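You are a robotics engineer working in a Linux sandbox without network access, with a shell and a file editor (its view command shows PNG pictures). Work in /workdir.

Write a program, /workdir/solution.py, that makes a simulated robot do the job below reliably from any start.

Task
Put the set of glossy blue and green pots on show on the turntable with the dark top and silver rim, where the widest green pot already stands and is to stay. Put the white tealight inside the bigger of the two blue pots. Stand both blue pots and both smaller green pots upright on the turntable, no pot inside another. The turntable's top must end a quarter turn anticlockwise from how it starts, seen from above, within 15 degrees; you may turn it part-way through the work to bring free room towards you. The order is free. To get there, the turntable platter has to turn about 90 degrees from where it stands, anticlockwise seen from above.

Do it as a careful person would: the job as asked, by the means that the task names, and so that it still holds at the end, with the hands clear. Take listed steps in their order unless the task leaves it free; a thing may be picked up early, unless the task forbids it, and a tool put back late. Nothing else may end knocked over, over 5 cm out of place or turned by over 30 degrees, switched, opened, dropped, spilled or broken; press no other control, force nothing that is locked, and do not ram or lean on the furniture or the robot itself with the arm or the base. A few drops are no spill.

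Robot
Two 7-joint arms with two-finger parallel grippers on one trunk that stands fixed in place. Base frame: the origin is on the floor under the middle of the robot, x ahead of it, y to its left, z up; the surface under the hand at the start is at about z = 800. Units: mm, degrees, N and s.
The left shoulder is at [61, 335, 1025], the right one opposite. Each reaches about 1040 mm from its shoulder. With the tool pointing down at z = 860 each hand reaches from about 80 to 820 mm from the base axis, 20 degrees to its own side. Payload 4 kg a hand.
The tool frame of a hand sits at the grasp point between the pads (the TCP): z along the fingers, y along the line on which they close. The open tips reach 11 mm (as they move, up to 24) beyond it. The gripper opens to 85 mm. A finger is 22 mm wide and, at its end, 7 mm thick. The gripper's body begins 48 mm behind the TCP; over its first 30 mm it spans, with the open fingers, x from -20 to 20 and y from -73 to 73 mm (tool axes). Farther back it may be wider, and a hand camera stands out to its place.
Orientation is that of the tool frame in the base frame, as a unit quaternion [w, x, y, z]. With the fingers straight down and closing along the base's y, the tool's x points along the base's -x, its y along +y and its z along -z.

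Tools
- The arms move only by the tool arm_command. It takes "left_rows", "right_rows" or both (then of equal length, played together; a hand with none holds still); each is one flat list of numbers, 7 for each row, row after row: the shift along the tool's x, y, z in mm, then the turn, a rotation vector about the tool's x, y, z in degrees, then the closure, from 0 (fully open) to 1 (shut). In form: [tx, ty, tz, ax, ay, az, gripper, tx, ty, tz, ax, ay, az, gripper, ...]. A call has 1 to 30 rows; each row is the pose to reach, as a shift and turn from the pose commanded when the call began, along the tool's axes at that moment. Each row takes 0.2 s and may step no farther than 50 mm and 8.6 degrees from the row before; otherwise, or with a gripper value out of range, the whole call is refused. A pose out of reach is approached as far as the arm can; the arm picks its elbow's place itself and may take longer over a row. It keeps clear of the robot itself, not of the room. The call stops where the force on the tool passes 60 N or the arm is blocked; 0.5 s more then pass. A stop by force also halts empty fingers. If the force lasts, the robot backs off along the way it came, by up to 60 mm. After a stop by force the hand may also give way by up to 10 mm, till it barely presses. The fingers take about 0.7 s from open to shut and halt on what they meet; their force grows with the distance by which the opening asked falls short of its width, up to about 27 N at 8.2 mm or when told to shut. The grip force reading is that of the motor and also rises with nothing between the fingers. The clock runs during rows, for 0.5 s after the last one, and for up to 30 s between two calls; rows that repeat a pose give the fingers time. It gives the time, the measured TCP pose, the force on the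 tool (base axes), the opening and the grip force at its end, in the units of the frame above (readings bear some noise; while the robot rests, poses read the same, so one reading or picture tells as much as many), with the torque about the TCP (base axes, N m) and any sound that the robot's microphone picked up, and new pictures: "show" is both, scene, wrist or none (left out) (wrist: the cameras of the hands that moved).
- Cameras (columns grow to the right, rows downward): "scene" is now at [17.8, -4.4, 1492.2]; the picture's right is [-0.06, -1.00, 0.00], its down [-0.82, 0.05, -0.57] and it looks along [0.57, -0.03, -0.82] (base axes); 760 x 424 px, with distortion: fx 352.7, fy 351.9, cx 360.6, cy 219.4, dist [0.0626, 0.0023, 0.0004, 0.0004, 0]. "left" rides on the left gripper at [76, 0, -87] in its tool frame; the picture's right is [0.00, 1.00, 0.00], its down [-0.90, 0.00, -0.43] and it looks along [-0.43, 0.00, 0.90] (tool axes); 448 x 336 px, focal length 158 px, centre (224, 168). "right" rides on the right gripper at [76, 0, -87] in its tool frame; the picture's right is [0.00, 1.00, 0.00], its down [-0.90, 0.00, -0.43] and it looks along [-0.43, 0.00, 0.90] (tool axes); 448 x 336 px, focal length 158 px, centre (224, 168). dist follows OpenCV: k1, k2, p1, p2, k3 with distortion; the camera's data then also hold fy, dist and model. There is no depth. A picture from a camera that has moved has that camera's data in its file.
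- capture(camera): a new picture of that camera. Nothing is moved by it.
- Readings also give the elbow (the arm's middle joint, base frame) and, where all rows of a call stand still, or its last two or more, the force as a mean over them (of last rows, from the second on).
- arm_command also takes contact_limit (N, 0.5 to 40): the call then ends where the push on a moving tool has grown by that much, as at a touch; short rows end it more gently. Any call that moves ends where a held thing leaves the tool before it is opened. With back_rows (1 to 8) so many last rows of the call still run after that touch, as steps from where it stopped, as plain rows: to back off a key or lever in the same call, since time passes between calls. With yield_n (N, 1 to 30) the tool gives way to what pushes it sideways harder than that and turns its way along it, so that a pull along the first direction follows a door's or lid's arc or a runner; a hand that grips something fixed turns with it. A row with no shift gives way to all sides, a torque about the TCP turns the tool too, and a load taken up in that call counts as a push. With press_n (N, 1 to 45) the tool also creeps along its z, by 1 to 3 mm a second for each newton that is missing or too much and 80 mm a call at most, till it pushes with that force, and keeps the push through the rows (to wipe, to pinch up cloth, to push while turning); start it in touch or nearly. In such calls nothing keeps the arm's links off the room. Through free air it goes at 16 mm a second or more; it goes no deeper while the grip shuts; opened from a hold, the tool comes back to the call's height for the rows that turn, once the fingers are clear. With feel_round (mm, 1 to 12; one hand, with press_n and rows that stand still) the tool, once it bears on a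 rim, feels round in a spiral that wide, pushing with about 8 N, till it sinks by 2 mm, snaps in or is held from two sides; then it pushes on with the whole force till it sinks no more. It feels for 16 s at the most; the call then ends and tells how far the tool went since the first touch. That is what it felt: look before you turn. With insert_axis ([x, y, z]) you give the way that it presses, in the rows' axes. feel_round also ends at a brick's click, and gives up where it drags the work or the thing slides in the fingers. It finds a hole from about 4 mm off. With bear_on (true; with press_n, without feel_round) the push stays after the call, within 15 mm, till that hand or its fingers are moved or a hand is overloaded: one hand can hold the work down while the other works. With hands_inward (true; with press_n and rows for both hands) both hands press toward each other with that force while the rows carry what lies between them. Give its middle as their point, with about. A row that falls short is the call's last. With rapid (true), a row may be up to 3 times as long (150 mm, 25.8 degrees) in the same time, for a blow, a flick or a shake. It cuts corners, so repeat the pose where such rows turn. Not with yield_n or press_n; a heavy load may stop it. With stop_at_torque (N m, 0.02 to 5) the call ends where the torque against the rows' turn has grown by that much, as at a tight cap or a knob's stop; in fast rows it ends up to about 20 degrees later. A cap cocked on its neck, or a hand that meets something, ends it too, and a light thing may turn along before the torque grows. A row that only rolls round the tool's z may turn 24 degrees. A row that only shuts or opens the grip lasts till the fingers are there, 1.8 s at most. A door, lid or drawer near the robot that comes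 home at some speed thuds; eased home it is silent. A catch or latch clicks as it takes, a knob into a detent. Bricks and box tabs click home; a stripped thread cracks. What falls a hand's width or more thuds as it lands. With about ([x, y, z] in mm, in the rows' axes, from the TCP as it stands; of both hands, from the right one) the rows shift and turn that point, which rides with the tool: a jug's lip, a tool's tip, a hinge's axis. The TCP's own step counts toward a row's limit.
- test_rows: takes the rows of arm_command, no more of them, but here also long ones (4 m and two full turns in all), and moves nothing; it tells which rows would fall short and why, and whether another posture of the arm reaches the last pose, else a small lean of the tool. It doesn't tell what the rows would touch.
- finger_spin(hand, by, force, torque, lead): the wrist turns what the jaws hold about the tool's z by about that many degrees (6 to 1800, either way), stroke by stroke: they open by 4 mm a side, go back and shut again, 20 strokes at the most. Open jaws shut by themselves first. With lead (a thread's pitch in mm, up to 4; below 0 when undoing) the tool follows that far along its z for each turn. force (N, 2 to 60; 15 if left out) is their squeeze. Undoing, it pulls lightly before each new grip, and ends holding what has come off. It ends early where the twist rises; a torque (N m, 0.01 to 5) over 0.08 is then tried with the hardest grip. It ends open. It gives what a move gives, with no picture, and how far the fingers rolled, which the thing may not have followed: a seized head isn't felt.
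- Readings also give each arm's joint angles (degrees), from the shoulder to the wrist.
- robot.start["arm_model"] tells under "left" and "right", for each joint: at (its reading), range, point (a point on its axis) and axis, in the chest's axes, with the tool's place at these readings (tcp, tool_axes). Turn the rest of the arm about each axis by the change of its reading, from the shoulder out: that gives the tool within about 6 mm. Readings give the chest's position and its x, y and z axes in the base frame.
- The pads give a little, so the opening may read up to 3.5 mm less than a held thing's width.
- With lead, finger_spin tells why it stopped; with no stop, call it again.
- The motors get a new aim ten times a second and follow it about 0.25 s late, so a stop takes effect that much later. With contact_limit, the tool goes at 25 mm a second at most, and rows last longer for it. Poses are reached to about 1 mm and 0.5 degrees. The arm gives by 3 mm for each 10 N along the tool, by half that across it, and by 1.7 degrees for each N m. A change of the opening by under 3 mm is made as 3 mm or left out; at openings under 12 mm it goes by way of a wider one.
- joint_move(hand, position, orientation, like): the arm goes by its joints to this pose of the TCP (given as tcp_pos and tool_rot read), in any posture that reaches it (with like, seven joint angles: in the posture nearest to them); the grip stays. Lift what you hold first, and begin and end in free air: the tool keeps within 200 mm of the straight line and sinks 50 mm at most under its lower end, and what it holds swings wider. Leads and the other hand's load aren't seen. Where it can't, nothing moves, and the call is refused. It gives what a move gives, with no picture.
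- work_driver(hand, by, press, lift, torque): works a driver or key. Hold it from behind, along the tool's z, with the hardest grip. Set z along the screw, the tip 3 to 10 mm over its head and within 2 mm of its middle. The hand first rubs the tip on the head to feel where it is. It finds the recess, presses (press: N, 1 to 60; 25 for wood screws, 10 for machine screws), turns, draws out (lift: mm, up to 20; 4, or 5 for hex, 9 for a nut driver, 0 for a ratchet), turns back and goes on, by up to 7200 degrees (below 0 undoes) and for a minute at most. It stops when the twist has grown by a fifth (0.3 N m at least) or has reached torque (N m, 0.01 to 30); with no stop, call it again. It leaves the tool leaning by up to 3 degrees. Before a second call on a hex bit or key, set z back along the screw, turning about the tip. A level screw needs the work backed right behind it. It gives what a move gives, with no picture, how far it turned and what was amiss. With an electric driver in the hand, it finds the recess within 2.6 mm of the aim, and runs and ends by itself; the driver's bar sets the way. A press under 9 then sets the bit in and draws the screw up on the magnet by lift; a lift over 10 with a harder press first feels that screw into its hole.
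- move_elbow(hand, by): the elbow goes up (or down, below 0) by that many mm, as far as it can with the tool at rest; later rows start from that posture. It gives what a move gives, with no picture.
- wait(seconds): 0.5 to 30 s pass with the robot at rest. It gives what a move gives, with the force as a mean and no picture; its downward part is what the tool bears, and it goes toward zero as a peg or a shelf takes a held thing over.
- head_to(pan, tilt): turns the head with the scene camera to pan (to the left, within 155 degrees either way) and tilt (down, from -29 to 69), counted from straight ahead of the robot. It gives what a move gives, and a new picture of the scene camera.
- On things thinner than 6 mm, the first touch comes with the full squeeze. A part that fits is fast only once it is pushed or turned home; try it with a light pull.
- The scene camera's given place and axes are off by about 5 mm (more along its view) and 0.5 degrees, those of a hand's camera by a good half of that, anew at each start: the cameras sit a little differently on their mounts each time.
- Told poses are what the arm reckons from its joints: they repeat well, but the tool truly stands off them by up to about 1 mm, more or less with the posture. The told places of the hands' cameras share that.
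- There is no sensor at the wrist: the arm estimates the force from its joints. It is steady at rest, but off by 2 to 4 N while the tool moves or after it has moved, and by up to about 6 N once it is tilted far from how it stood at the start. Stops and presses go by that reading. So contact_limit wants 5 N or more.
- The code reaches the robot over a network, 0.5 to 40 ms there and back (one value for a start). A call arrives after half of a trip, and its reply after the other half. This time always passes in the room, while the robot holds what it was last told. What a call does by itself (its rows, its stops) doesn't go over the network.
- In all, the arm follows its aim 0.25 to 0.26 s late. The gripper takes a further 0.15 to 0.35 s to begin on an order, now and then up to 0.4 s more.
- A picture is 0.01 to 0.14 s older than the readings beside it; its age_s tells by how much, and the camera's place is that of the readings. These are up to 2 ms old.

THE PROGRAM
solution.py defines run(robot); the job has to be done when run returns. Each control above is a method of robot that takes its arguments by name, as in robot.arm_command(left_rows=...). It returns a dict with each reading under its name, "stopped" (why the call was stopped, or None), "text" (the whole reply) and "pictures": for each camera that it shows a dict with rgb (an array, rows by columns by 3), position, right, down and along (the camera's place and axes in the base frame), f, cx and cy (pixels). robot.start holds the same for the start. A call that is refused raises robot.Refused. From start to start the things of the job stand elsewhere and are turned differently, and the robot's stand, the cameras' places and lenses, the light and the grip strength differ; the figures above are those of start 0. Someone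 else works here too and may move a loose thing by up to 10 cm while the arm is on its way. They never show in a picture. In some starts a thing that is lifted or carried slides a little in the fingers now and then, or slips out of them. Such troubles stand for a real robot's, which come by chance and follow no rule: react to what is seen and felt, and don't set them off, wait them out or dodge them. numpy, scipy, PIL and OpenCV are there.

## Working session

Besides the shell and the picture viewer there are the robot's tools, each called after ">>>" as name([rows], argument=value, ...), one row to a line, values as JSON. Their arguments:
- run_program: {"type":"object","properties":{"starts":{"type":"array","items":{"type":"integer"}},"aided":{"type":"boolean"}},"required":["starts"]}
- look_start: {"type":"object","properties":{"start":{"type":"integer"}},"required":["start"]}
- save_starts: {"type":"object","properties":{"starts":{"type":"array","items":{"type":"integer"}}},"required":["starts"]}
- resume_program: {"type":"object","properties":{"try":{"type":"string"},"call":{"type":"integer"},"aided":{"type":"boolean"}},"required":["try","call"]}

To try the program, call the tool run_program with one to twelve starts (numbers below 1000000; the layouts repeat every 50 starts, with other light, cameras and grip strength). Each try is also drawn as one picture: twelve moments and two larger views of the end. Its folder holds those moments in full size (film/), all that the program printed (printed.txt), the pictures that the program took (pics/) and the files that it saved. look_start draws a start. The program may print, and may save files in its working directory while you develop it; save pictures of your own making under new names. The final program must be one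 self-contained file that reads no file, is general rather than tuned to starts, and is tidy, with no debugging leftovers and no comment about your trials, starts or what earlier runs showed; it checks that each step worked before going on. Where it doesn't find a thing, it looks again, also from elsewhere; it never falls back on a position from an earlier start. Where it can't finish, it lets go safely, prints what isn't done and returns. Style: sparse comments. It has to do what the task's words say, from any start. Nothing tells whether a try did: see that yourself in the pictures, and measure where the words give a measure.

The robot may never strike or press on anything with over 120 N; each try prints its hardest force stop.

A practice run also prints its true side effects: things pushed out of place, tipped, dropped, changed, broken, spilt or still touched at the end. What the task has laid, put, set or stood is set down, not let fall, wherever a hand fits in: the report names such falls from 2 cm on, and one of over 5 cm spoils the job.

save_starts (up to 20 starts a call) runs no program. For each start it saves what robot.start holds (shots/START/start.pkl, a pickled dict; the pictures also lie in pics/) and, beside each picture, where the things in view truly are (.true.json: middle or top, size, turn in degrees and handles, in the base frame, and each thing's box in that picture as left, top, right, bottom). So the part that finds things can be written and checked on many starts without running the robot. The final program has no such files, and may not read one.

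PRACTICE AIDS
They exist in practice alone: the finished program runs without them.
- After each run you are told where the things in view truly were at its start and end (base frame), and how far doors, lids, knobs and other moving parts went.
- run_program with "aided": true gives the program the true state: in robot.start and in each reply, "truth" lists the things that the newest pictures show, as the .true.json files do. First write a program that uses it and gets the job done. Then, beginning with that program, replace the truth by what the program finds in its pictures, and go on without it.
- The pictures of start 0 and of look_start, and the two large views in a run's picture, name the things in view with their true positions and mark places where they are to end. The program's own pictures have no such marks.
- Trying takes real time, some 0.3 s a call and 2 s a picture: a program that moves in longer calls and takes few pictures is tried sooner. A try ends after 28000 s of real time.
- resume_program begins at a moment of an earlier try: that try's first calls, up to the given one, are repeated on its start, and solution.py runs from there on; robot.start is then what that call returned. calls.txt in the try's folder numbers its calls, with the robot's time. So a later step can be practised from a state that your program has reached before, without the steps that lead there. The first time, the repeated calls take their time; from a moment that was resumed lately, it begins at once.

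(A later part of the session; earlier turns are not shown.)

```bash
cd /workdir && cat src/b_vision.py
```

```text
# ------------------------------------------------------------------ vision

# Edges of the open hand's left half in its own camera (tool frame), table on their left.
HAND_EDGES = np.array([
    [(10.9, -48.3, 8.9), (10.5, -44.0, 8.8)],
    [(8.2, -41.8, 9.6), (-9.0, -42.6, 10.5)],
    [(-10.9, -42.8, 8.0), (-10.9, -43.0, -22.9)],
    [(10.8, -15.0, -47.9), (10.9, -9.5, -47.9)],
    [(11.7, -72.6, -55.2), (12.5, -73.5, -41.8)],
])
CAMERA_PLACE = np.array([76.1, 0.0, -86.0])
CAMERA_AXES = np.array([(0.0, 1.0, 0.0), (-0.9028, 0.0, -0.4301), (-0.4301, 0.0, 0.9028)]).T


class View:
    """A picture with its camera. Colours are scaled so that the table is about (1, 1, 1)."""

    def __init__(self, picture, position, camera_axes):
        rgb = picture["rgb"].astype(np.float32)
        value = rgb.max(2)
        pale = (value - rgb.min(2) < 0.25 * value) & (value >= np.percentile(value, 75))
        self.rgb = rgb / np.maximum(np.median(rgb[pale], 0) if pale.any() else 190, 110).astype(np.float32)
        self.grey = self.rgb.mean(2)
        self.position, self.axes = np.array(position, float), camera_axes
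        self.focal = np.array([picture["f"], picture.get("fy", picture["f"])])
        self.centre = np.array([picture["cx"], picture["cy"]]) - 0.5
        self.dist = np.array(picture.get("dist", np.zeros(5)), float)
        self.clear = np.ones(value.shape, np.float32)
        r, g, b = np.moveaxis(self.rgb, 2, 0)
        self.tint = {
            "green": np.clip(np.minimum(g - b, 6 * (g - r) + 0.8 * (g - b)) / (g + 0.12) / 0.55, 0, 1),
            "blue": np.clip(np.minimum(b - np.maximum(r, g), b + r - 2 * g) / (b + 0.12) / 0.27, 0, 1),
        }
        # On the glossy turntable a pot differs from its mirror image only by the strength of its colour.
        self.chroma = {"green": np.clip(2.5 * (g - b), 0, 2.25),
                       "blue": self.tint["blue"] * (0.3 + 3 * np.minimum(b, 0.5))}

    def project(self, points):
        local = (points - self.position) @ self.axes
        xy = local[..., :2] / np.maximum(local[..., 2:], 1e-3)
        r2 = np.minimum((xy ** 2).sum(-1, keepdims=True), 9)
        return self.centre + self.focal * xy * (1 + r2 * (self.dist[0] + r2 * self.dist[1]))

    def rays(self, pixels):
        seen = (np.asarray(pixels, float) - self.centre) / self.focal
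        xy = seen
        for _ in range(6):
            r2 = (xy ** 2).sum(-1, keepdims=True)
            xy = seen / (1 + r2 * (self.dist[0] + r2 * self.dist[1]))
        return unit(at_height(xy, 1.0) @ self.axes.T)

    def ground(self, pixels, z):
        rays = self.rays(pixels)
        return self.position + rays * (z - self.position[2]) / np.minimum(rays[..., 2:], -1e-3)

    def pixel_size(self, point):
        return (point - self.position) @ self.axes[:, 2] / self.focal[0]

    def hide_balls(self, centres, radii):
        rows, cols = self.clear.shape
        rays = self.rays(np.stack(np.meshgrid(np.arange(1.5, cols, 4), np.arange(1.5, rows, 4)), -1))
        offsets = centres - self.position
        reach = np.sqrt(np.maximum((offsets ** 2).sum(1) - np.square(radii), 1))
        free = (rays @ offsets.T < reach).all(2).astype(np.float32)
        self.clear *= cv2.resize(free, (cols, rows), interpolation=cv2.INTER_NEAREST)

    def hide_hull(self, points):
        hull = cv2.convexHull(np.clip(self.project(points), -5000, 5000).round().astype(np.int32))
        cv2.fillConvexPoly(self.clear, hull, 0)
        cv2.polylines(self.clear, [hull], True, 0, 2)


def sample(image, pixels):
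    return ndimage.map_coordinates(image, np.moveaxis(pixels[..., ::-1], -1, 0), order=1)


def find_edges(view, image, pixels, normals, span):
    """Where image falls most steeply along each normal: offset in pixels, fall, whether in sight."""
    steps = np.arange(-span - 1.25, span + 1.3, 0.25)
    track = pixels[:, None] + steps[:, None] * normals[:, None]
    profile = ndimage.uniform_filter1d(sample(image, track), 3, axis=1)
    falls = (profile[:, :-10] - profile[:, 10:]) * (sample(view.clear, track)[:, 10:] > 0.99)
    offsets = steps[5:-5]
    best = np.argmax(falls * np.exp(-0.4 * (offsets / span) ** 2), 1)
    fall = falls[np.arange(len(best)), best]
    near = np.abs(offsets - offsets[best, None]) < 2.1
    weight = np.maximum(falls - 0.6 * fall[:, None], 0) * near + 1e-9
    return (weight * offsets).sum(1) / weight.sum(1), fall, sample(view.clear, pixels + 1.5 * normals) > 0.99


def mount_from(error):
    return CAMERA_PLACE + error[:3], Rotation.from_rotvec(error[3:], degrees=True).as_matrix() @ CAMERA_AXES


def calibrate(lens, brightest):
    """How a hand camera sits on its mount, from the open hand's outline against a bright ground."""
    ends = np.concatenate([HAND_EDGES, HAND_EDGES[:, ::-1] * (1, -1, 1)])
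    points = np.linspace(ends[:, 0], ends[:, 1], 6, axis=1).reshape(-1, 3)
    normals = np.repeat(unit(np.diff(lens.project(ends), axis=1))[:, 0, ::-1] * (1, -1), 6, 0)
    spread = np.array([2.0, 2.0, 3.2, 0.3, 0.3, 0.3])

    shifts = np.stack(np.mgrid[-7:7.1:0.7, -7:7.1:0.7, -11:11.1:1.0], -1).reshape(-1, 3)
    pixels = lens.project(points - shifts[:, None])
    rise = sample(brightest, pixels + 1.5 * normals) - sample(brightest, pixels - 1.5 * normals)
    score = np.clip(rise, 0, 0.4).sum(1) - 0.1 * ((shifts / spread[:3]) ** 2).sum(1)
    error = np.r_[shifts[np.argmax(score)], 0, 0, 0]

    def outline(e):
        lens.position, lens.axes = mount_from(e)
        return lens.project(points)

    for span in (3.0, 2.5, 2.0, 2.0):
        pixels = outline(error)
        offset, fall, _ = find_edges(lens, -brightest, pixels, normals, span)
        rows = np.array([((outline(error + 0.1 * p) - pixels) * normals).sum(1) / 0.1 for p in np.eye(6)])
        weights = np.clip(fall / 0.25 - 0.3, 0, 1) / (1 + (offset / (0.4 * span)) ** 2) ** 2
        error += np.linalg.solve((rows * weights) @ rows.T + np.diag(0.6 / spread ** 2),
                                 rows @ (weights * offset) - 0.6 * error / spread ** 2)
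    return mount_from(error)


Fit = namedtuple("Fit", "place yaw quality")
COMPASS = towards(np.arange(0, 360, 7.5))


def fit_pot(views, name, place, yaw=0.0, free_yaw=False, slack=14.0):
    """Fits a pot's outline, and the big pot's rim, to the views, starting near place."""
    surface = pot_surface(name)
    body, rim = surface.reshape(-1, 3), surface[-1] - 1.6 * unit(surface[-1] * (1, 1, 0))
    with_rim = name == BIG and yaw is not None
    if name == BIG and yaw is None:
        body = at_height(COMPASS * np.linalg.norm(surface[..., :2], axis=2).mean(1)[:, None, None],
                         surface[..., 2].mean(1)[:, None]).reshape(-1, 3)
    state = np.array([place[0], place[1], yaw or 0.0, 0.0])
    probes = np.diag([1.0, 1.0, 2.0, 0.0])[:3]
    stiffness = np.diag([0.02, 0.02, 0.02 if free_yaw else 1e6, 6.0])

    def pixels(view, points, s):
        return view.project(turned(points, s[2]) + (s[0], s[1], place[2]))

    for reach in (slack, 0.6 * slack, 5.0, 3.5, 3.0, 3.0):
        rows, misses, weights, hits = [], [], [], []
        for view in views:
            size = view.pixel_size(at_height(state, place[2] + KINDS[name].waist))
            if size < 0.1:
                continue
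            outer = body[np.argmax(pixels(view, body, state) @ COMPASS.T, 0)]
            colours = view.chroma if place[2] == DECK else view.tint
            parts = [(outer, COMPASS, colours[KINDS[name].colour], 0.3, 1.0)]
            if with_rim:
                loop = pixels(view, rim, state)
                normals = unit(np.roll(loop, 1, 0) - np.roll(loop, -1, 0))[:, ::-1] * (1, -1)
                normals *= np.sign(((loop - loop.mean(0)) * normals).sum())
                parts.append((rim, normals, -np.minimum(view.rgb[..., 0], 0.3), 0.05, 0.0))
            for points, normals, image, least, swell in parts:
                now = pixels(view, points, state)
                offset, fall, seen = find_edges(view, image, now + swell * state[3] * normals, normals,
                                                max(reach / size, 2.5))
                slopes = [((pixels(view, points, state + p) - now) * normals).sum(1) / p.sum() for p in probes]
                rows.append(np.column_stack(slopes + [np.full(len(now), swell)]))
                misses.append(offset)
                weights.append((seen & (fall > least)) / (1 + (offset * size / (0.4 * reach)) ** 2))
                closeness = np.exp(-0.5 * (offset / (0.7 + 1.2 / size)) ** 2)
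                hits.append(((fall > least) * closeness)[seen])
        if not rows or sum(map(len, hits)) < 12:
            return Fit(np.array(place, float), yaw, 0.0)
        rows, misses, weights = np.concatenate(rows), np.concatenate(misses), np.concatenate(weights)
        pull = rows.T @ (weights * misses) - stiffness[:, 3] * state[3]
        state += np.linalg.solve(rows.T @ (rows * weights[:, None]) + stiffness, pull)
    quality = np.concatenate(hits).mean() * np.exp(-0.5 * (max(abs(state[3]) * size - 2.5, 0) / 1.5) ** 2)
    return Fit(at_height(state, place[2]), None if yaw is None else wrap(state[2]), quality)


def fit_big_pot(view, place):
    """Place and yaw of the big blue pot; no yaw if its rim does not show."""
    rough = fit_pot([view], BIG, place, None)
    fits = [fit_pot([view], BIG, rough.place, yaw, True, 7.0) for yaw in range(0, 360, 24)]
    best = max(fits, key=lambda fit: fit.quality)
    return best if best.quality > 0.65 else rough


def pot_blobs(view, colour, z):
    """Place and radius of each round patch of that colour, taken to lie at height z."""
    patch = cv2.morphologyEx((view.tint[colour] > 0.6).astype(np.uint8), cv2.MORPH_CLOSE, np.ones((3, 3)))
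    blobs = []
    for contour in cv2.findContours(patch, cv2.RETR_EXTERNAL, cv2.CHAIN_APPROX_NONE)[0]:
        hull = cv2.convexHull(contour)[:, 0].astype(float)
        if len(hull) < 6 or cv2.contourArea(contour) < 25:
            continue
        rays = view.rays(hull + 0.5 * unit(hull - hull.mean(0) + 1e-6))
        middle = unit(rays.mean(0))
        side = unit(np.cross(middle, view.axes[:, 0]))
        across = np.array([side, np.cross(middle, side)])
        flat = (1000 * rays @ across.T / (rays @ middle)[:, None]).astype(np.float32)
        (u, v), outer = cv2.minEnclosingCircle(flat)
        radius = np.sqrt(cv2.contourArea(flat) / np.pi)
        ray = unit(middle + np.array([u, v]) @ across / 1000)
        if ray[2] > -0.25 or radius < 0.78 * outer:
            continue
        distance = (z - view.position[2]) / ray[2]
        if (sample(view.clear, hull + 2 * unit(hull - hull.mean(0) + 1e-6)) > 0.99).mean() > 0.85:
            blobs.append((view.position + distance * ray, radius * distance / 1000))
    return blobs


def find_pots(views, names, low, high):
    """Places of the named pots on that part of the table, told apart by colour and size."""
    places = {}
    for colour in ("blue", "green"):
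        wanted = [name for name in names if KINDS[name].colour == colour]
        groups = []
        for view in views:
            for place, radius in pot_blobs(view, colour, TABLE + 23):
                if 17 < radius < 46 and (place[:2] > low).all() and (place[:2] < high).all():
                    group = next((g for g in groups if np.linalg.norm(g[0][:2] - place[:2]) < 30), None)
                    if group is None:
                        groups.append(group := [])
                    group.append(np.r_[place[:2], radius])
        options = [[(0.0, None)] for _ in wanted]
        for name, option in zip(wanted, options):
            for k, group in enumerate(groups):
                misfit = abs(np.median(group, 0)[2] / apparent_radius(name) - 1)
                if misfit < 0.16:
                    option.append((1 + 0.1 * min(len(group), 3) - 4 * misfit, k))
        choices = [c for c in itertools.product(*options)
                   if len({k for _, k in c} - {None}) == sum(k is not None for _, k in c)]
        for name, (_, k) in zip(wanted, max(choices, key=lambda c: sum(s for s, _ in c))):
            if k is not None:
                places[name] = at_height(np.median(groups[k], 0), TABLE)
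    return places


def apparent_radius(name):
    kind = KINDS[name]
    return 0.72 * kind.radius + 0.2 * kind.height


def tealight_map(view, low, high, step, faint):
    """For a grid of places: how much the view shows a tealight's round top there. Faint edges count less."""
    kind = KINDS[TEALIGHT]
    pad = int(34 / step)
    xs, ys = (np.arange(-pad, int((b - a) / step) + pad + 1) * step + a for a, b in zip(low, high))
    pixels = view.project(at_height(np.stack(np.meshgrid(xs, ys, indexing="ij"), -1), TABLE + kind.height))
    pixels = np.clip(pixels, -9, 2000).astype(np.float32)

    def flatten(image):
        return cv2.remap(image, pixels[..., 0], pixels[..., 1], cv2.INTER_LINEAR)

    offsets = np.stack(np.mgrid[-pad:pad + 1, -pad:pad + 1], -1) * step
    distance, angle = np.linalg.norm(offsets, axis=2), np.radians(bearing(offsets))

    def mean(image, kernel, norm=None):
        return cv2.filter2D(image, -1, (kernel / (kernel if norm is None else norm).sum()).astype(np.float32))

    grey, clear = flatten(view.grey), flatten(view.clear)
    spread = view.rgb.max(2) - view.rgb.min(2)
    pale = flatten(((spread < 0.2 * view.grey) & (view.grey > 0.3)).astype(np.float32))
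    smooth = cv2.GaussianBlur(grey, (0, 0), 0.8)
    gx, gy = (g / step / np.maximum(smooth, 0.3) for g in np.gradient(smooth))
    scale = gx ** 2 + gy ** 2 + faint ** 2
    ring = np.exp(-0.5 * ((distance - kind.radius) / max(1.3, 0.75 * step)) ** 2)
    roundness = (mean(clear * (gx ** 2 - gy ** 2) / scale, ring * np.cos(2 * angle), ring)
                 + mean(clear * 2 * gx * gy / scale, ring * np.sin(2 * angle), ring))
    top, around = 1.0 * (distance < kind.radius - 4), 1.0 * (np.abs(distance - kind.radius - 7) < 4)
    brightness = mean(grey, top) / np.maximum(mean(grey * clear, around) / (mean(clear, around) + 1e-3), 0.05)
    score = (roundness * np.clip(5 * mean(pale, top) - 4, 0, 1) * np.clip(2.5 * mean(pale, around) - 0.5, 0, 1)
             * np.clip((brightness - 0.8) / 0.15, 0, 1))
    return score[pad:-pad, pad:-pad], (mean(clear, ring) > 0.8)[pad:-pad, pad:-pad]


def find_tealights(views, low, high):
    """Likely places of the tealight, best first."""
    maps = [tealight_map(view, low, high, 2.0, 0.006) for view in views]
    total = sum(ndimage.maximum_filter(score * seen, 9) * seen for score, seen in maps)
    total = ndimage.uniform_filter(total / (0.7 + sum(seen for _, seen in maps)), 7)
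    found = []
    for _ in range(4):
        i, j = np.unravel_index(np.argmax(total), total.shape)
        found.append(Fit(at_height(np.array(low) + 2.0 * np.array([i, j]), TABLE), None, total[i, j]))
        total[max(i - 18, 0):i + 19, max(j - 18, 0):j + 19] = 0
    return found


def fit_tealight(view, place, slack):
    score, seen = tealight_map(view, place[:2] - slack, place[:2] + slack, 1.0, 0.02)
    score = score * seen
    best = np.unravel_index(np.argmax(score), score.shape)
    return Fit(place + (best[0] - slack, best[1] - slack, 0), None, score[best])


def holds_tealight(view, place):
    """Whether a pale disc lies on the dark floor of the big pot; None if the floor is out of sight."""
    grid = square(16, 2.0)
    points = at_height(place[:2] + grid[np.linalg.norm(grid, axis=1) < 16], place[2] + 21)
    pixels = view.project(points)
    through = np.linalg.norm(view.ground(pixels, place[2] + 51)[:, :2] - place[:2], axis=1) < 23
    pixels = pixels[through & (sample(view.clear, pixels) > 0.99)]
    if len(pixels) < 40:
        return None
    red, blue = sample(view.rgb[..., 0], pixels), sample(view.rgb[..., 2], pixels)
    return bool(((red > 0.1) & (red > 0.6 * blue)).mean() > 0.5)


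def find_deck(view):
    """Middle of the turntable: a dark disc whose near edge stands out against the table."""
    grid = np.stack(np.meshgrid(np.arange(500, 1200, 5.0), np.arange(-450, 451, 5.0)), -1).reshape(-1, 1, 2)
    arc = towards(np.arange(95, 266, 10.0))
    dark = np.minimum(view.rgb[..., 2], 0.7)
    inside, outside = (sample(dark, view.project(at_height(grid + r * arc, z))) for r, z in
                       ((DECK_RADIUS - 7, DECK), (DECK_RADIUS + 7, DECK - DECK_THICKNESS)))
    score = (outside - inside).mean(1)
    return grid[np.argmax(score), 0]


def fit_deck(view, middle):
    """Fits the platter's two edges: its top is darker or bluer than its rim, and that than the table."""
    ring = towards(np.arange(0, 360, 4.0))
    near = ring[ring @ unit(view.position[:2] - middle) > 0.3]
    out = np.concatenate([ring, near])
    heights = np.repeat([DECK, DECK - RIM_DEPTH], [len(ring), len(near)])
    radii = DECK_RADIUS + np.reshape((-6, -2.5, 2.5, 6), (4, 1, 1, 1))
    shade = np.log(view.grey + 0.15) + 4 * (view.rgb[..., 0] - view.rgb[..., 2]) / (view.grey + 0.4)
    usable = view.clear * (np.maximum(*view.tint.values()) < 0.5)
    for slack, step in ((36, 2.0), (2.5, 0.5)):
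        grid = middle + square(slack, step)[:, None]
        pixels = view.project(at_height(grid + radii * out, heights))
        deep, inside, outside, beyond = sample(shade, pixels)
        rise = np.maximum(np.minimum(outside, beyond) - np.maximum(inside, deep), 0)
        score = (rise / (rise + 0.3) * (sample(usable, pixels[1:3]) > 0.99).all(0)).sum(1) / len(ring)
        middle = grid[np.argmax(score), 0]
    return middle, score.max()


def find_on_deck(view, name, middle, near, taken):
    """Searches the turntable's top for a pot, near a place or all over, but not where others stand."""
    kind = KINDS[name]
    centre, within = (middle, 135) if near is None else (near[:2], 25)
    grid = centre + square(within, 5.0)
    free = length(grid - middle) < DECK_RADIUS - 0.4 * kind.radius
    for other, place in taken.items():
        free &= length(grid - place[:2]) > kind.radius + KINDS[other].radius - 15
    grid, centre = at_height(grid[free], DECK), at_height(centre, DECK)
    if not len(grid):
        return Fit(centre, None, 0.0)
    body, image = pot_surface(name).reshape(-1, 3), view.chroma[kind.colour]
    pixels = view.project(body[np.argmax(view.project(body + centre) @ COMPASS.T, 0)] + grid[:, None])
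    gap, clear = COMPASS * (1 + 3.5 / max(view.pixel_size(centre), 0.3)), sample(view.clear, pixels)
    best = np.argmax((np.maximum(sample(image, pixels - gap) - sample(image, pixels + gap), 0) * clear).mean(1))
    fit = fit_big_pot(view, grid[best]) if name == BIG else fit_pot([view], name, grid[best], None, slack=8.0)
    return fit._replace(quality=fit.quality * min(clear[best].mean() / 0.55, 1))


def mouth_glaze(view, name, place):
    """How strong the glaze shows where the mouth should be, against the belly; None if out of sight."""
    kind = KINDS[name]
    disc = np.concatenate([r * kind.mouth * COMPASS for r in (0.25, 0.5)])
    mouth = view.project(at_height(place[:2] + disc, place[2] + kind.height - 4))
    body = view.project(pot_surface(name).reshape(-1, 3) + place)
    body = body.mean(0) + 0.9 * (body - body.mean(0))
    mouth, body = (p[sample(view.clear, p) > 0.99] for p in (mouth, body))
    if min(len(mouth), len(body)) < 50:
        return None
    glaze = view.rgb[..., 1 if kind.colour == "green" else 2] - view.rgb.min(2)
    return np.percentile(sample(glaze, mouth), 70) / max(np.percentile(sample(glaze, body), 75), 0.01)


# --------------------------------------------------------------- obstacles

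CELL = 12.0
CELLS = np.array([100.0, -840.0, TABLE + CELL]) + CELL * np.moveaxis(np.indices((84, 141, 28)), 0, -1)
Ring = namedtuple("Ring", "middle inner outer bottom top")


def ring_distance(ring):
    across = np.linalg.norm(CELLS[..., :1, :2] - ring.middle[:2], axis=-1)
    gaps = (np.maximum(across - ring.outer, ring.inner - across if ring.inner else -np.inf),
            np.maximum(CELLS[0, 0, :, 2] - ring.top, ring.bottom - CELLS[0, 0, :, 2]))
    return np.hypot(*(np.maximum(g, 0) for g in gaps)) + np.minimum(np.maximum(*gaps), 0)


def clutter_distance(views, front, back, known):
    """Distance to the other things on the table: what no view shows to be empty above bare table."""
    empty, filled = np.zeros(CELLS.shape[:3], bool), np.zeros(CELLS.shape[:3], int)
    for view in views:
        spread = view.rgb.max(2) - view.rgb.min(2)
        bare = cv2.erode(((spread < 0.17 * view.grey) & (view.grey > 0.42)).astype(np.float32), np.ones((2, 2)))
        pixels = view.project(CELLS)
        drop = (view.position[2] - TABLE) / np.maximum(view.position[2] - CELLS[..., 2], 1)
        foot = view.position[0] + (CELLS[..., 0] - view.position[0]) * drop
        seen, is_bare = sample(view.clear, pixels) > 0.99, sample(bare, pixels) > 0.5
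        empty |= seen & is_bare
        filled += seen & ~is_bare & (foot > front) & (foot < back)
    solid = (filled >= np.where(CELLS[..., 2] > TABLE + 200, 3, 2)) & ~empty
    for ring in known:
        solid &= ring_distance(ring._replace(top=ring.top + 40)) > 25
    labels, _ = ndimage.label(solid, np.ones((3, 3, 3)))
    solid = np.isin(labels, labels[..., :2][solid[..., :2]])
    return np.minimum(ndimage.distance_transform_edt(~solid) * CELL, 200)


def distance_at(field, points):
    index = np.moveaxis((points - CELLS[0, 0, 0]) / CELL, -1, 0)
    above = np.maximum(points[..., 2] - CELLS[0, 0, -1, 2], 0)
    return ndimage.map_coordinates(field, index, order=1, mode="nearest") + above
```

```bash
cd /workdir && cat src/c_motion.py; cat src/z_dev.py src/y_tip.py
```

```text
# ------------------------------------------------------------------ motion

OPEN = 85.2
SAFE_HEIGHT = DECK + 160.0
TOUCH = 6.0
Plan = namedtuple("Plan", "score hand joints route")


def interpolate(waypoints, stride, swing=6.5):
    """The poses between waypoints, the first one left out; also for many routes at once."""
    stops, legs = np.moveaxis(waypoints, -2, 0), []
    for a, b in zip(stops, stops[1:]):
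        steps = max(np.linalg.norm((b - a)[..., :3], axis=-1).max() / stride,
                    np.abs(b - a)[..., 3:].sum(-1).max() / swing)
        legs.append(np.linspace(a, b, int(steps) + 2, axis=-2)[..., 1:, :])
    return np.concatenate(legs, -2)


class Body:
    """The robot with its newest readings."""

    def __init__(self, robot):
        self.robot, self.readings = robot, dict(robot.start)
        self.hands = [Hand(self, side) for side in ("left", "right")]

    def call(self, control, **arguments):
        try:
            reply = getattr(self.robot, control)(**arguments)
        except self.robot.Refused as refusal:
            raise Declined(f"{control} was refused: {refusal}") from refusal
        self.readings.update(reply)
        return reply

    def other(self, hand):
        return self.hands[hand is self.hands[0]]

    def overview(self, picture=None):
        picture = picture or self.call("capture", camera="scene")["pictures"]["scene"]
        view = View(picture, picture["position"], np.array([picture[k] for k in ("right", "down", "along")]).T)
        for hand in self.hands:
            view.hide_balls(hand.spine, 62.0)
            hand.hide_from(view, hand_parts(hand.opening))
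        return view


class Hand:
    """One arm with its gripper and camera."""

    def __init__(self, body, side):
        self.body, self.side = body, side
        self.chain = Chain(body.readings, side)
        self.pose, self.aim, self.least_width = None, OPEN, None
        self.brightest, self.mount = 0.0, (CAMERA_PLACE, CAMERA_AXES)
        self.rest = self.spine

    def reading(self, name):
        return np.array(self.body.readings[f"{self.side}_{name}"], float)

    @property
    def position(self):
        return self.reading("tcp_pos")

    @property
    def tool(self):
        return Rotation.from_quat(np.roll(self.reading("tool_rot"), -1)).as_matrix()

    @property
    def opening(self):
        return float(self.reading("gripper_width"))

    @property
    def joints(self):
        return np.radians(self.reading("joint angles"))

    @property
    def spine(self):
        return self.chain.spine(self.joints)[0]

    def outward(self, place):
        return bearing(place[..., :2] - self.chain.shoulder[:2])

    def overhead(self, poses):
        """Poses at a safe height above these, drawn in towards the shoulder where they are far."""
        high = raised(poses, np.maximum(poses[..., 2], SAFE_HEIGHT))
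        offset = self.chain.wrist(high) - self.chain.shoulder
        allowed = np.sqrt(np.maximum(660 ** 2 - offset[..., 2:] ** 2, 0))
        excess = np.maximum(np.linalg.norm(offset[..., :2], axis=-1, keepdims=True) - allowed, 0)
        return shifted(high, -excess * unit(offset[..., :2]))

    def hide_from(self, view, parts):
        for low, high, outline in parts:
            view.hide_hull(self.position + np.array([(x, y, z) for x in (low, high) for y, z in outline]) @ self.tool.T)

    def look(self, picture=None):
        picture = picture or self.body.call("capture", camera=self.side)["pictures"][self.side]
        view = View(picture, CAMERA_PLACE, CAMERA_AXES)
        if self.opening > OPEN - 0.7:
            self.brightest = np.maximum(self.brightest, np.minimum(view.grey, 1))
            self.mount = calibrate(view, self.brightest)
        view.position, view.axes = self.position + self.tool @ self.mount[0], self.tool @ self.mount[1]
        self.hide_from(view, hand_parts(self.opening)[:5])
        view.hide_balls(self.body.other(self).spine, 70.0)
        return view

    def rows(self, poses):
        shifts = (poses[:, :3] - self.position) @ self.tool
        turns = Rotation.from_matrix(self.tool.T @ axes(poses)).as_rotvec(degrees=True)
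        return {f"{self.side}_rows": np.c_[shifts, turns, np.full(len(poses), 1 - self.aim / OPEN)].ravel().tolist()}

    def misses(self, poses):
        """How far the hand is from each pose, a degree counting as 2 mm."""
        turn = Rotation.from_matrix(self.tool.T @ axes(poses)).magnitude()
        return np.linalg.norm(poses[..., :3] - self.position, axis=-1) + 2 * np.degrees(turn)

    def measured_pose(self, like):
        """The pose that the hand has, with angles as near to those of like as may be."""
        like = pose(self.position, *like[3:])
        if self.misses(like) < 3:
            return like
        x, _, z = self.tool.T
        heading = like[3] + wrap(2 * (bearing(z) - like[3])) / 2
        lean = bearing(np.array([-z[2], z[:2] @ towards(heading)]))
        roll = bearing(x @ axes(pose(self.position, heading, lean)))
        return pose(self.position, heading, lean, like[5] + wrap(roll - like[5]))

    def can_follow(self, waypoints):
        path = interpolate(np.array([self.pose, *waypoints]), 2000, 45)
        reply = self.body.call("test_rows", **self.rows(path))
        return not any("fall short" in key and value for key, value in reply.items())

    def swing(self, target, joints):
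        quaternion = np.roll(Rotation.from_matrix(axes(target)).as_quat(), 1)
        self.pose = None
        reply = self.body.call("joint_move", hand=self.side, position=target[:3].tolist(),
                               orientation=quaternion.tolist(), like=np.degrees(joints).tolist())
        if reply["stopped"] or self.misses(target) > 15:
            raise Setback(f"the {self.side} arm did not get to its place")
        self.pose = target

    def follow(self, waypoints, stride, **options):
        """Moves through the waypoints; tells why it stopped early, if it did."""
        path = interpolate(np.array([self.pose, *waypoints]), stride)
        for part in np.array_split(path, (len(path) + 29) // 30):
            stopped = self.body.call("arm_command", **self.rows(part), **options)["stopped"]
            self.pose = part[-1]
            if stopped or self.misses(part[-1]) > 10:
                self.pose = self.measured_pose(part[np.argmin(self.misses(part))])
                return stopped or "the arm fell short"
        return None

    def move(self, *waypoints, stride=40.0, **options):
        stopped = self.follow(waypoints, stride, **options)
        if stopped:
            raise Setback(stopped)

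    def feel_down(self, z):
        """Lowers the hand gently until it meets something or is at z."""
        self.follow([raised(self.pose, z)], 1.8, contact_limit=TOUCH)

    def lower(self, z):
        """Lowers the load until it bears on something, which should be with the hand at about z."""
        if self.pose[2] > z + 25:
            self.follow([raised(self.pose, z + 20)], 5, contact_limit=1.5 * TOUCH)
        for _ in range(4):
            before = self.position[2]
            self.feel_down(z - 8)
            if self.position[2] < z + 3 or self.position[2] > before - 4:
                break

    def grip(self, opening):
        self.aim, self.least_width = min(opening, OPEN), None
        self.body.call("arm_command", **{f"{self.side}_rows": [0.0] * 6 + [1 - self.aim / OPEN]})

    def take(self, narrowest, widest, aim=0.0):
        """Shuts the fingers as far as aim; tells whether they found something of such a width."""
        self.grip(aim)
        self.least_width = max(self.opening - 7, aim + 1.3, narrowest)
        return self.holds() and self.opening < widest

    def holds(self):
        return self.opening > self.least_width

    def plans(self, routes, field, load, ample):
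        """Postures for the best of the routes, those with ample room first.

        load is None or (waypoint of the grasp, radius of the thing).
        """
        chain = self.chain
        span = np.linalg.norm(chain.wrist(routes) - chain.shoulder, axis=-1)
        routes = routes[((span > 255) & (span < 722)).all(1)][:2500]
        if not len(routes):
            return []
        rough = self.room(routes[:, 1:], field, None, 5) if routes.shape[1] > 1 else np.zeros(len(routes))
        routes = np.repeat(routes[np.argsort(-np.minimum(rough, ample), kind="stable")[:500]], 4, 0)
        swivel = RANDOM.uniform(-70, 70, len(routes))
        first, miss = chain.posture(routes[:, 0], swivel, np.resize([1, 1, 1, -1], len(routes)))
        usable = (miss < 2) & (chain.margin(first) > 5)
        routes, first = routes[usable], first[usable]
        if not len(routes):
            return []
        ease = self.ease(routes, first, field)
        effort = (0.02 * np.abs(np.diff(routes[..., 3], axis=1)).sum(1)
                  + 0.004 * np.linalg.norm(np.diff(routes[..., :3], axis=1), axis=2).sum(1)
                  + 0.3 * np.abs(first - self.joints).sum(1))
        best = [k for k in np.argsort(effort - ease)[:120] if ease[k] > -np.inf]
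        if not best:
            return []
        room = self.room(routes[best], field, load, 1)
        return [Plan(min(gap, 25) + ease[k] - effort[k], self, first[k], routes[k])
                for k, gap in zip(best, room) if gap > 3]

    def room(self, routes, field, load, thinning):
        """The least distance that the hand and its load keep from other things along each route."""
        grasp, radius = load or (routes.shape[1], None)
        stretches = [(routes[:, :grasp + 1], hand_points(OPEN))]
        if load:
            stretches.append((routes[:, grasp:], hand_points(min(2 * radius + 12, OPEN))))
        least = np.inf
        for stops, points in stretches:
            path = interpolate(stops, 35, 14) if thinning == 1 and stops.shape[1] > 1 else stops
            places = path[..., None, :3] + points[::thinning] @ np.swapaxes(axes(path), -1, -2)
            least = np.minimum(least, distance_at(field, places).min((1, 2)))
        if load:
            least = np.minimum(least, distance_at(field, path[..., :3]).min(1) - radius + 15)
        return least

    def ease(self, routes, joints, field):
        """Plays the routes through: how well the arm keeps off its limits, the robot and the table."""
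        chain, other = self.chain, self.body.other(self).rest[::2]
        path = interpolate(routes, 55, 12) if routes.shape[1] > 1 else routes
        margin = elbow = gap = np.full(len(routes), np.inf)
        travel = 0.0
        for step in range(path.shape[1]):
            before, (joints, miss) = joints, chain.follow(joints, path[:, step])
            travel += np.abs(joints - before).sum(1)
            margin = np.minimum(margin, np.where(miss < 130, chain.margin(joints), 0))
            if step % 3 == 0 or step == path.shape[1] - 1:
                spine = chain.spine(joints)
                arm, hand = spine[:, 12::2], spine[:, 26::2]
                elbow = np.minimum(elbow, spine[:, 17, 2])
                gap = np.min([gap, np.linalg.norm(arm[..., :2], axis=-1).min(1) - 140,
                              np.linalg.norm(arm[:, :, None] - other, axis=-1).min((1, 2)) - 130,
                              np.linalg.norm(hand[:, :, None] - spine[:, None, 4:13:2], axis=-1).min((1, 2)) - 125,
                              distance_at(field, spine[:, 14:28]).min(1) - 55], 0)
        score = 0.6 * np.minimum(margin, 25) + 0.05 * np.minimum(elbow - 1250, 0) + 0.2 * np.minimum(gap, 60)
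        return np.where((margin > 4) & (elbow > 1000) & (gap > 0), score - 0.7 * travel, -np.inf)


# ---- development wrapper
import pickle, time, traceback
_LOG = dict(shots=[], calls=[])
_OUT = open('dev.txt', 'w'); _print = print
def print(*a):
    _print(*a, file=_OUT, flush=True)
    if not str(a[0]).startswith('  '): _print(f't{_now[0]:.0f}', *a)
_now = [0.0]
def _f(v, k=1): return np.round(np.asarray(v, float), k).tolist()
class _Proxy:
    def __init__(s, robot):
        s._r = robot; s.start = robot.start; s.Refused = robot.Refused; s.n = 0; s.last = dict(robot.start); s.truth = None
        _LOG['start'] = {k: v for k, v in robot.start.items()}
    def __getattr__(s, name):
        def f(**kw):
            s.n += 1
            try: r = getattr(s._r, name)(**kw)
            except s._r.Refused as e:
                print(f'  #{s.n} {name} REFUSED {e}'); raise
            s.last.update(r); _now[0] = s.last['time_s']
            rec = {k: v for k, v in r.items() if k not in ('pictures', 'text')}
            _LOG['calls'].append((s.n, name, kw, rec))
            if name == 'capture':
                cam = kw['camera']; d = dict(r['pictures'][cam]); d.update(cam=cam, truth=r.get('truth'), n=s.n, tag=f'#{s.n}')
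                for h in ('left', 'right'):
                    d[h + '_pose'] = (np.array(s.last[h + '_tcp_pos']), Rotation.from_quat(np.roll(s.last[h + '_tool_rot'], -1)).as_matrix())
                    d[h + '_w'] = s.last[h + '_gripper_width']; d[h + '_q'] = s.last[h + '_joint angles']
                _LOG['shots'].append(d); s.truth = r.get('truth')
                print(f'  #{s.n} shot {len(_LOG["shots"]) - 1} {cam}')
            elif name == 'test_rows':
                if any('fall short' in k for k in r): print(f'  #{s.n} test', r['text'][:260])
            else:
                h = kw.get('hand') or ('left' if 'left_rows' in kw else 'right')
                print(f"  #{s.n} {name[:5]} {h[0]} t{s.last['time_s']:.0f} p{_f(s.last[h + '_tcp_pos'])} w{s.last[h + '_gripper_width']} el{s.last[h + '_elbow'][2]:.0f} J{np.round(s.last[h + '_joint angles']).astype(int).tolist()} F{s.last[h + '_force']}", ('STOP ' + r['stopped'][:110]) if r['stopped'] else '', {k: v for k, v in r.items() if 'sound' in k or 'heard' in k} or '')
            return r
        return f
def _truth(job):
    tr = job.body.robot.truth
    T = {}
    for t in ((tr['things'] if isinstance(tr, dict) else tr) or []):
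        n = t['name']
        if n == 'small round pot': n = 'middle green pot' if max(t['size']) > 60 else 'small blue pot'
        T[{'large round pot': BIG, 'slant-mouthed pot': 'small green pot', 'wide round pot': WIDE, 'turntable platter': 'tt'}.get(n, n)] = t
    return T
def _spy(cls, name, after):
    old = getattr(cls, name)
    def new(self, *a, **k):
        t0 = time.process_time(); out = old(self, *a, **k); after(self, out, time.process_time() - t0, *a, **k); return out
    setattr(cls, name, new)
def _a_locate(job, fit, dt, view, name):
    t = _truth(job).get(name); _LOG['shots'][-1].setdefault('wanted', []).append((name, None if fit is None else tuple(fit)))
    print('   locate', name, None if fit is None else (_f(fit.place), round(float(fit.quality), 2), fit.yaw and round(float(fit.yaw)),
          'err', t and _f(fit.place[:2] - t['centre'][:2]), t and t.get('yaw'), 'up', name != TEALIGHT and _f(mouth_glaze(view, name, fit.place) or -1, 2)))
def _a_inspect(job, seen, dt, view, missing=()):
    T = _truth(job); _LOG['shots'][-1]['inspect'] = dict(middle=job.middle, seen=seen, shown=dict(job.shown), turn=job.turn)
    print('   inspect', _f(job.middle), 'err', 'tt' in T and _f(job.middles[0] - T['tt']['centre'][:2]), 'turn', round(job.turn, 1), {n[:9]: n in T and _f(o[:2] - T[n]['centre'][:2], 0) for n, o in seen.items()})
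def _a_plans(hand, plans, dt, routes, field, load, ample):
    if routes.shape[1] > 1: print('   plans', hand.side, len(plans), plans and round(max(p.score for p in plans), 1), f'{dt:.1f}s')
def _a_begin(job, out, dt, routes_for, ignore=(), load=None, hands=None):
    hand, route = out
    if len(route) > 1: print('   route', hand.side, list(ignore), 'room', _f(hand.room(route[None], job.obstacles(ignore), load, 1)), [np.round(r).astype(int).tolist() for r in (route[[2, -3]] if len(route) > 2 else route)])
_spy(Job, 'locate', _a_locate); _spy(Job, 'spot_pots', _a_inspect); _spy(Hand, 'plans', _a_plans); _spy(Job, 'begin', _a_begin)
_spy(Job, 'survey', lambda job, out, dt, *a: print('   survey', {n: _f(p) for n, p in job.places.items()}, f'{dt:.1f}s'))
_fod = find_on_deck
def find_on_deck(view, name, middle, near, taken):
    fit = _fod(view, name, middle, near, taken)
    if near is None or fit.quality < 0.62: print('   deckfit', name, near is None and 'all', _f(fit.place), _f(fit.quality, 2))
    return fit
_run = run
def run(robot):
    try: _run(_Proxy(robot))
    except Exception: print('CRASH', traceback.format_exc())
    finally:
        for d in _LOG['shots']: d['rgb'] = cv2.imencode('.png', d['rgb'])[1]
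        pickle.dump(_LOG, open('log.pkl', 'wb')); _OUT.close()

# ---- practice hook: overturn pots first
_todo = list(POTS); _steps = Job.open_steps
def _tip(job, name):
    _todo.remove(name); ex = job.examine; job.examine = lambda *a: False; job.upright[name] = False
    print('tipping on purpose', name)
    try: job.put_aside(name)
    finally: del job.examine; job.upright.pop(name, None)
def _open(job):
    for name in _todo:
        if name in job.places and name not in job.shown and (name != BIG or job.lit): return [('tip ' + name, [name], partial(_tip, job, name))]
    return _steps(job)
Job.open_steps = _open
```

```bash
cd /workdir && sed -n 1,310p src/d_job.py
```

```text
# --------------------------------------------------------------------- job

# Where each pot is to stand: degrees round the platter from the wide pot.
BERTHS = {BIG: 251.0, "middle green pot": 186.0, "small blue pot": 126.0, "small green pot": 68.0}
BERTH_RADIUS = 86.0
BENCH_DEPTH = 660.0
TEALIGHT_GRASP = 31.0
TEALIGHT_GRIP = 34.5  # A full grip would crush its thin cup.
TEALIGHT_RELEASE = 66.0
SAMPLES = 6000
ATTEMPTS = 8


class NoWay(Setback):
    """No arm can follow any of the routes."""


class Changed(Setback):
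    """A thing is not as the route was laid for."""


def anywhere(low, high):
    return RANDOM.uniform(low, high, SAMPLES)


def grasp_pose(name, place, heading, lean):
    """The pads take a thing by its widest part, their lowest corner just clear of what it stands on."""
    kind = KINDS[name]
    at = pose(at_height(place, place[..., 2] + kind.waist), heading, lean)
    inset = np.minimum((kind.waist - 3.5) / np.abs(towards(at[..., 4])).sum(-1, keepdims=True), 11)
    tool = axes(at)
    return shifted(at, (11 - inset) * tool[..., 0] - (tip_reach(2 * kind.radius) - inset) * tool[..., 2])


def foot_under(name, grasp, z):
    return at_height(grasp[:3] - grasp_pose(name, np.zeros(3), *grasp[3:5])[:3], z)


class Job:
    """The work and what is known of it.

    places: where things stand. shown: the pots on the platter, in its frame at the start.
    upright: whether a pot stands upright, if known. decoys: where the tealight turned out not to be.
    trail: the poses that a load has come through.
    """

    def __init__(self, robot):
        self.body = Body(robot)
        self.places, self.shown, self.upright = {}, {}, dict.fromkeys(POTS, True)
        self.middles, self.decoys, self.trail = [], [], []
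        self.middle = None
        self.clutter = np.full(CELLS.shape[:3], 200.0)
        self.turn, self.lit = 0.0, False

    @property
    def front(self):
        return self.middle[0] - BENCH_DEPTH

    def on_deck(self, offsets):
        return at_height(self.middle + turned(offsets, self.turn), DECK)

    # ---- planning

    def rings(self, ignore=()):
        rings = [Ring(place, 0, KINDS[name].radius + 1, place[2], place[2] + KINDS[name].height)
                 for name, place in self.places.items() if name not in ignore]
        if self.middle is not None:
            rings.append(Ring(self.middle, 0, 96, TABLE, TABLE + 45))
            if "platter" not in ignore:
                rings += [Ring(self.middle, 0, DECK_RADIUS, DECK - 26, DECK - 22),
                          Ring(self.middle, DECK_RADIUS, DECK_RADIUS + 4, DECK - DECK_THICKNESS, DECK)]
        return rings

    def obstacles(self, ignore=()):
        return np.min([self.clutter] + [ring_distance(ring) for ring in self.rings(ignore)], 0)

    def deck_room(self, name, spots):
        """The gap that the pot would leave to the others on the turntable, at each spot."""
        gaps = [length(spots - self.places[other]) - KINDS[other].radius for other in self.shown if other != name]
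        return np.min(gaps, 0) - KINDS[name].radius

    def begin(self, routes_for, ignore=(), load=None, hands=None):
        """Brings a hand to the start of the best route that it can follow, the other hand parked."""
        field = self.obstacles(ignore)
        for ample in (25, 8):
            plans = [plan for hand in hands or self.body.hands
                     for plan in hand.plans(routes_for(hand), field, load, ample)]
            for plan in sorted(plans, key=lambda p: -p.score)[:30:3]:
                if not hands:
                    self.park(self.body.other(plan.hand))
                try:
                    plan.hand.swing(plan.route[0], plan.joints)
                except Declined:
                    continue
                if len(plan.route) == 1 or plan.hand.can_follow(plan.route[1:]):
                    return plan.hand, plan.route
        raise NoWay("no arm has a clear way")

    def visit(self, pose_for, hands=None):
        return self.begin(lambda hand: np.tile(pose_for(hand), (25, 1, 1)), hands=hands)[0]

    def park(self, hand):
        side = np.sign(hand.chain.shoulder[1])
        spot = pose((330, 620 * side, SAFE_HEIGHT + 80), 10 * side, 25)
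        if hand.misses(spot) > 15:
            self.visit(lambda _: spot, [hand])
            hand.rest = hand.spine

    def vantage(self, hand):
        heading = hand.outward(self.middle)
        return pose(at_height(self.middle - 235 * towards(heading), SAFE_HEIGHT), heading, 45)

    # ---- looking

    def survey(self, first_views, thorough):
        """Finds the turntable and every thing of the job, looking from more places while one is missing."""
        for hand in self.body.hands:
            self.park(hand)
        views = [self.body.overview(), *(hand.look() for hand in self.body.hands), *first_views]
        if not self.middles:
            self.middle = find_deck(views[0])
        self.inspect(self.visit(self.vantage).look(), [WIDE])
        if WIDE not in self.shown and WIDE not in self.tour([WIDE]):
            raise Setback("the wide green pot is not to be seen")
        lookouts = [(-150, 20), (150, -20), (-480, -10), (480, 10), (0, 0)]
        while (not self.take_stock(views, self.middle[0] - 150) or thorough) and lookouts:
            y, heading = lookouts.pop(0)
            spot = pose((max(self.front + 230, 380), y, SAFE_HEIGHT), heading, 30)
            with suppress(NoWay):
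                views.append(self.visit(lambda _: spot).look())
        missing = {name for name in POTS if name not in self.places}
        if missing and missing - self.tour(missing):
            self.take_stock(views, self.middle[0] + 60)
        self.clutter = clutter_distance(views, self.front + 15, self.middle[0] + 150, self.rings())

    def take_stock(self, views, back):
        """Notes where the loose things stand on the table, as far as back; tells whether all were found."""
        low, high = (self.front - 20, -760), (back, 760)

        def misled(fit):
            return sum(length(fit.place - decoy) < 35 for decoy in self.decoys)

        self.places = {name: self.places[name] for name in self.shown}
        self.places.update(find_pots(views, [name for name in POTS if name not in self.shown], low, high))
        if not self.lit:
            likely = [fit for fit in find_tealights(views, low, high)
                      if fit.quality > 0.25 and all(length(fit.place - pot) > 35 for pot in self.places.values())]
            if not likely:
                return False
            best = min(likely, key=misled)
            self.places[TEALIGHT] = best.place
            if misled(best) or best.quality < 0.42:
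                return False
        return all(name in self.places for name in POTS)

    def tour(self, missing=()):
        """Looks at the turntable from both sides; gives the pots that were seen."""
        seen = set()
        for hand in self.body.hands:
            self.park(self.body.other(hand))
            seen.update(self.inspect(self.visit(self.vantage, [hand]).look(), missing))
        return seen

    def inspect(self, view, missing=()):
        """Measures the turntable's place and looks over its top; gives the pots that were seen."""
        middle, quality = fit_deck(view, self.middle)
        if quality < 0.18:
            self.middles = []
            raise Setback("the turntable is not to be seen")
        self.middles = [middle] + [old for old in self.middles if length(old - middle) < 15]
        self.middle = np.median(self.middles, 0)
        return self.spot_pots(view, missing)

    def spot_pots(self, view, missing=()):
        """Finds the pots on the turntable, and its turn where two or more of them agree on that."""
        searches = [(name, self.on_deck(offset), 0.58) for name, offset in self.shown.items()]
        searches += [(name, None, 0.65) for name in (*self.shown, *missing)]
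        seen = {}
        for name, near, least in searches:
            if name not in seen:
                fit = find_on_deck(view, name, self.middle, near, seen)
                if fit.quality >= least:
                    seen[name] = fit.place
        offsets = {name: place[:2] - self.middle for name, place in seen.items()}
        known = [name for name in seen if name in self.shown]

        def turn_of(names):
            total = sum(complex(*offsets[n]) * complex(*turned(self.shown[n], self.turn)).conjugate() for n in names)
            return self.turn + np.angle(total, deg=True)

        def agreeing(turn):
            return [name for name in known if length(turned(self.shown[name], turn) - offsets[name]) < 14]

        steady = max((agreeing(turn) for turn in (self.turn, *(turn_of([name]) for name in known))), key=len)
        if len(steady) > 1:
            self.turn = turn_of(steady)
        for name in set(seen) - set(agreeing(self.turn)):
            self.shown[name] = turned(offsets[name], -self.turn)
            self.upright.pop(name, None)
        self.places.update({name: self.on_deck(offset) for name, offset in self.shown.items()})
        return seen

    def locate(self, view, name):
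        """The fit of a thing in a close view, searched for round its last place; None if it is not there."""
        place = self.places[name]
        if name == TEALIGHT:
            fits = (fit_tealight(view, place, slack) for slack in (20, 130))
            return next((fit for fit in fits if fit.quality >= 0.42), None)

        def fit_near(near):
            return fit_big_pot(view, near) if name == BIG else fit_pot([view], name, near, None)

        best = fit_near(place)
        if best.quality < 0.55:
            others = [p for other, p in self.places.items() if other != name]
            for blob, _ in pot_blobs(view, KINDS[name].colour, place[2] + KINDS[name].waist):
                blob = at_height(blob, place[2])
                if length(blob - place) < 150 and all(length(blob - p) > 35 for p in others):
                    best = max(best, fit_near(blob), key=lambda fit: fit.quality)
        # A pot that may be lying on its side fits the upright outline only roughly.
        return best if best.quality >= (0.55 if self.upright.get(name) else 0.25) else None

    def sight(self, view, name):
        """Corrects a thing's place from a close view; gives the fit and how far off it was."""
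        fit = self.locate(view, name)
        if fit is None:
            raise Setback(f"the {name} is not where it was")
        off = length(fit.place - self.places[name])
        self.places[name] = fit.place
        if fit.place[2] == DECK:
            self.shown[name] = turned(fit.place[:2] - self.middle, -self.turn)
        return fit, off

    def examine(self, view, name):
        """Notes whether a pot is upright and whether the tealight is in it; tells whether that is news."""
        before = self.upright.get(name), self.lit
        holding = holds_tealight(view, self.places[name]) if name == BIG else False
        glaze = mouth_glaze(view, name, self.places[name])
        if holding is None:
            return False
        if name == BIG:
            self.lit = holding
        if holding or glaze is not None:
            self.upright[name] = bool(holding or glaze < 0.77)
        if self.lit:
            self.places.pop(TEALIGHT, None)
        return before != (self.upright.get(name), self.lit)

    def peek(self, name):
        """Looks into a pot from above."""
        place = self.places[name]

        def routes_for(hand):
            heading, lean = hand.outward(place) + anywhere(-60, 60), anywhere(10, 60)
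            camera = pose(at_height(place[:2] - 45 * towards(heading), place[2] + 250), heading, lean)
            close = shifted(camera, -axes(camera) @ CAMERA_PLACE)
            return np.stack([hand.overhead(close), close], 1)[:300]

        hand, route = self.begin(routes_for)
        hand.move(route[1])
        view = hand.look()
        hand.move(route[0])
        self.sight(view, name)
        self.examine(view, name)

    # ---- handling

    def pick(self, hand, name, route):
        planned, overturned = self.places[name], self.upright.get(name) is False
        hand.move(route[1])
        view = hand.look()
        if name == TEALIGHT and self.locate(view, name) is None:
            self.decoys.append(planned)
        for attempt in range(6):
            _, off = self.sight(view, name)
            if length(self.places[name] - planned) > 22:
                raise Changed(f"the {name} has been moved")
            grasp = shifted(route[2], self.places[name] - planned)
            if attempt and off < (6 if overturned else 3.5):
                hand.move(grasp, stride=5, contact_limit=1.5 * TOUCH)
                view = hand.look()
                if overturned or self.sight(view, name)[1] < 6:
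                    break
            hand.move(backed(grasp, 55))
            view = hand.look()
        else:
            raise Setback(f"the {name} could not be lined up")
        if name != TEALIGHT and not overturned and self.examine(view, name):
            raise Changed(f"the {name} is not as it was")
        width, aim = 2 * KINDS[name].radius, TEALIGHT_GRIP if name == TEALIGHT else 0.0
        if not hand.take((KINDS[name].height if overturned else width) - 9, width + 7, aim):
            hand.grip(OPEN)
            raise Setback(f"the {name} is not in the grip")
        self.shown.pop(name, None)
        self.upright.pop(name, None)

    def convey(self, hand, *waypoints):
        for waypoint in waypoints:
            self.trail.append(hand.pose)
            stopped = hand.follow([waypoint], 30)
            if stopped or not hand.holds():
                raise Setback(stopped or "the load has slipped")

    def carry(self, name, leans, endings_for):
        """Picks a thing up and takes it to the start of an ending; gives the hand and that ending."""
        start = self.places[name]

        def routes_for(hand):
```

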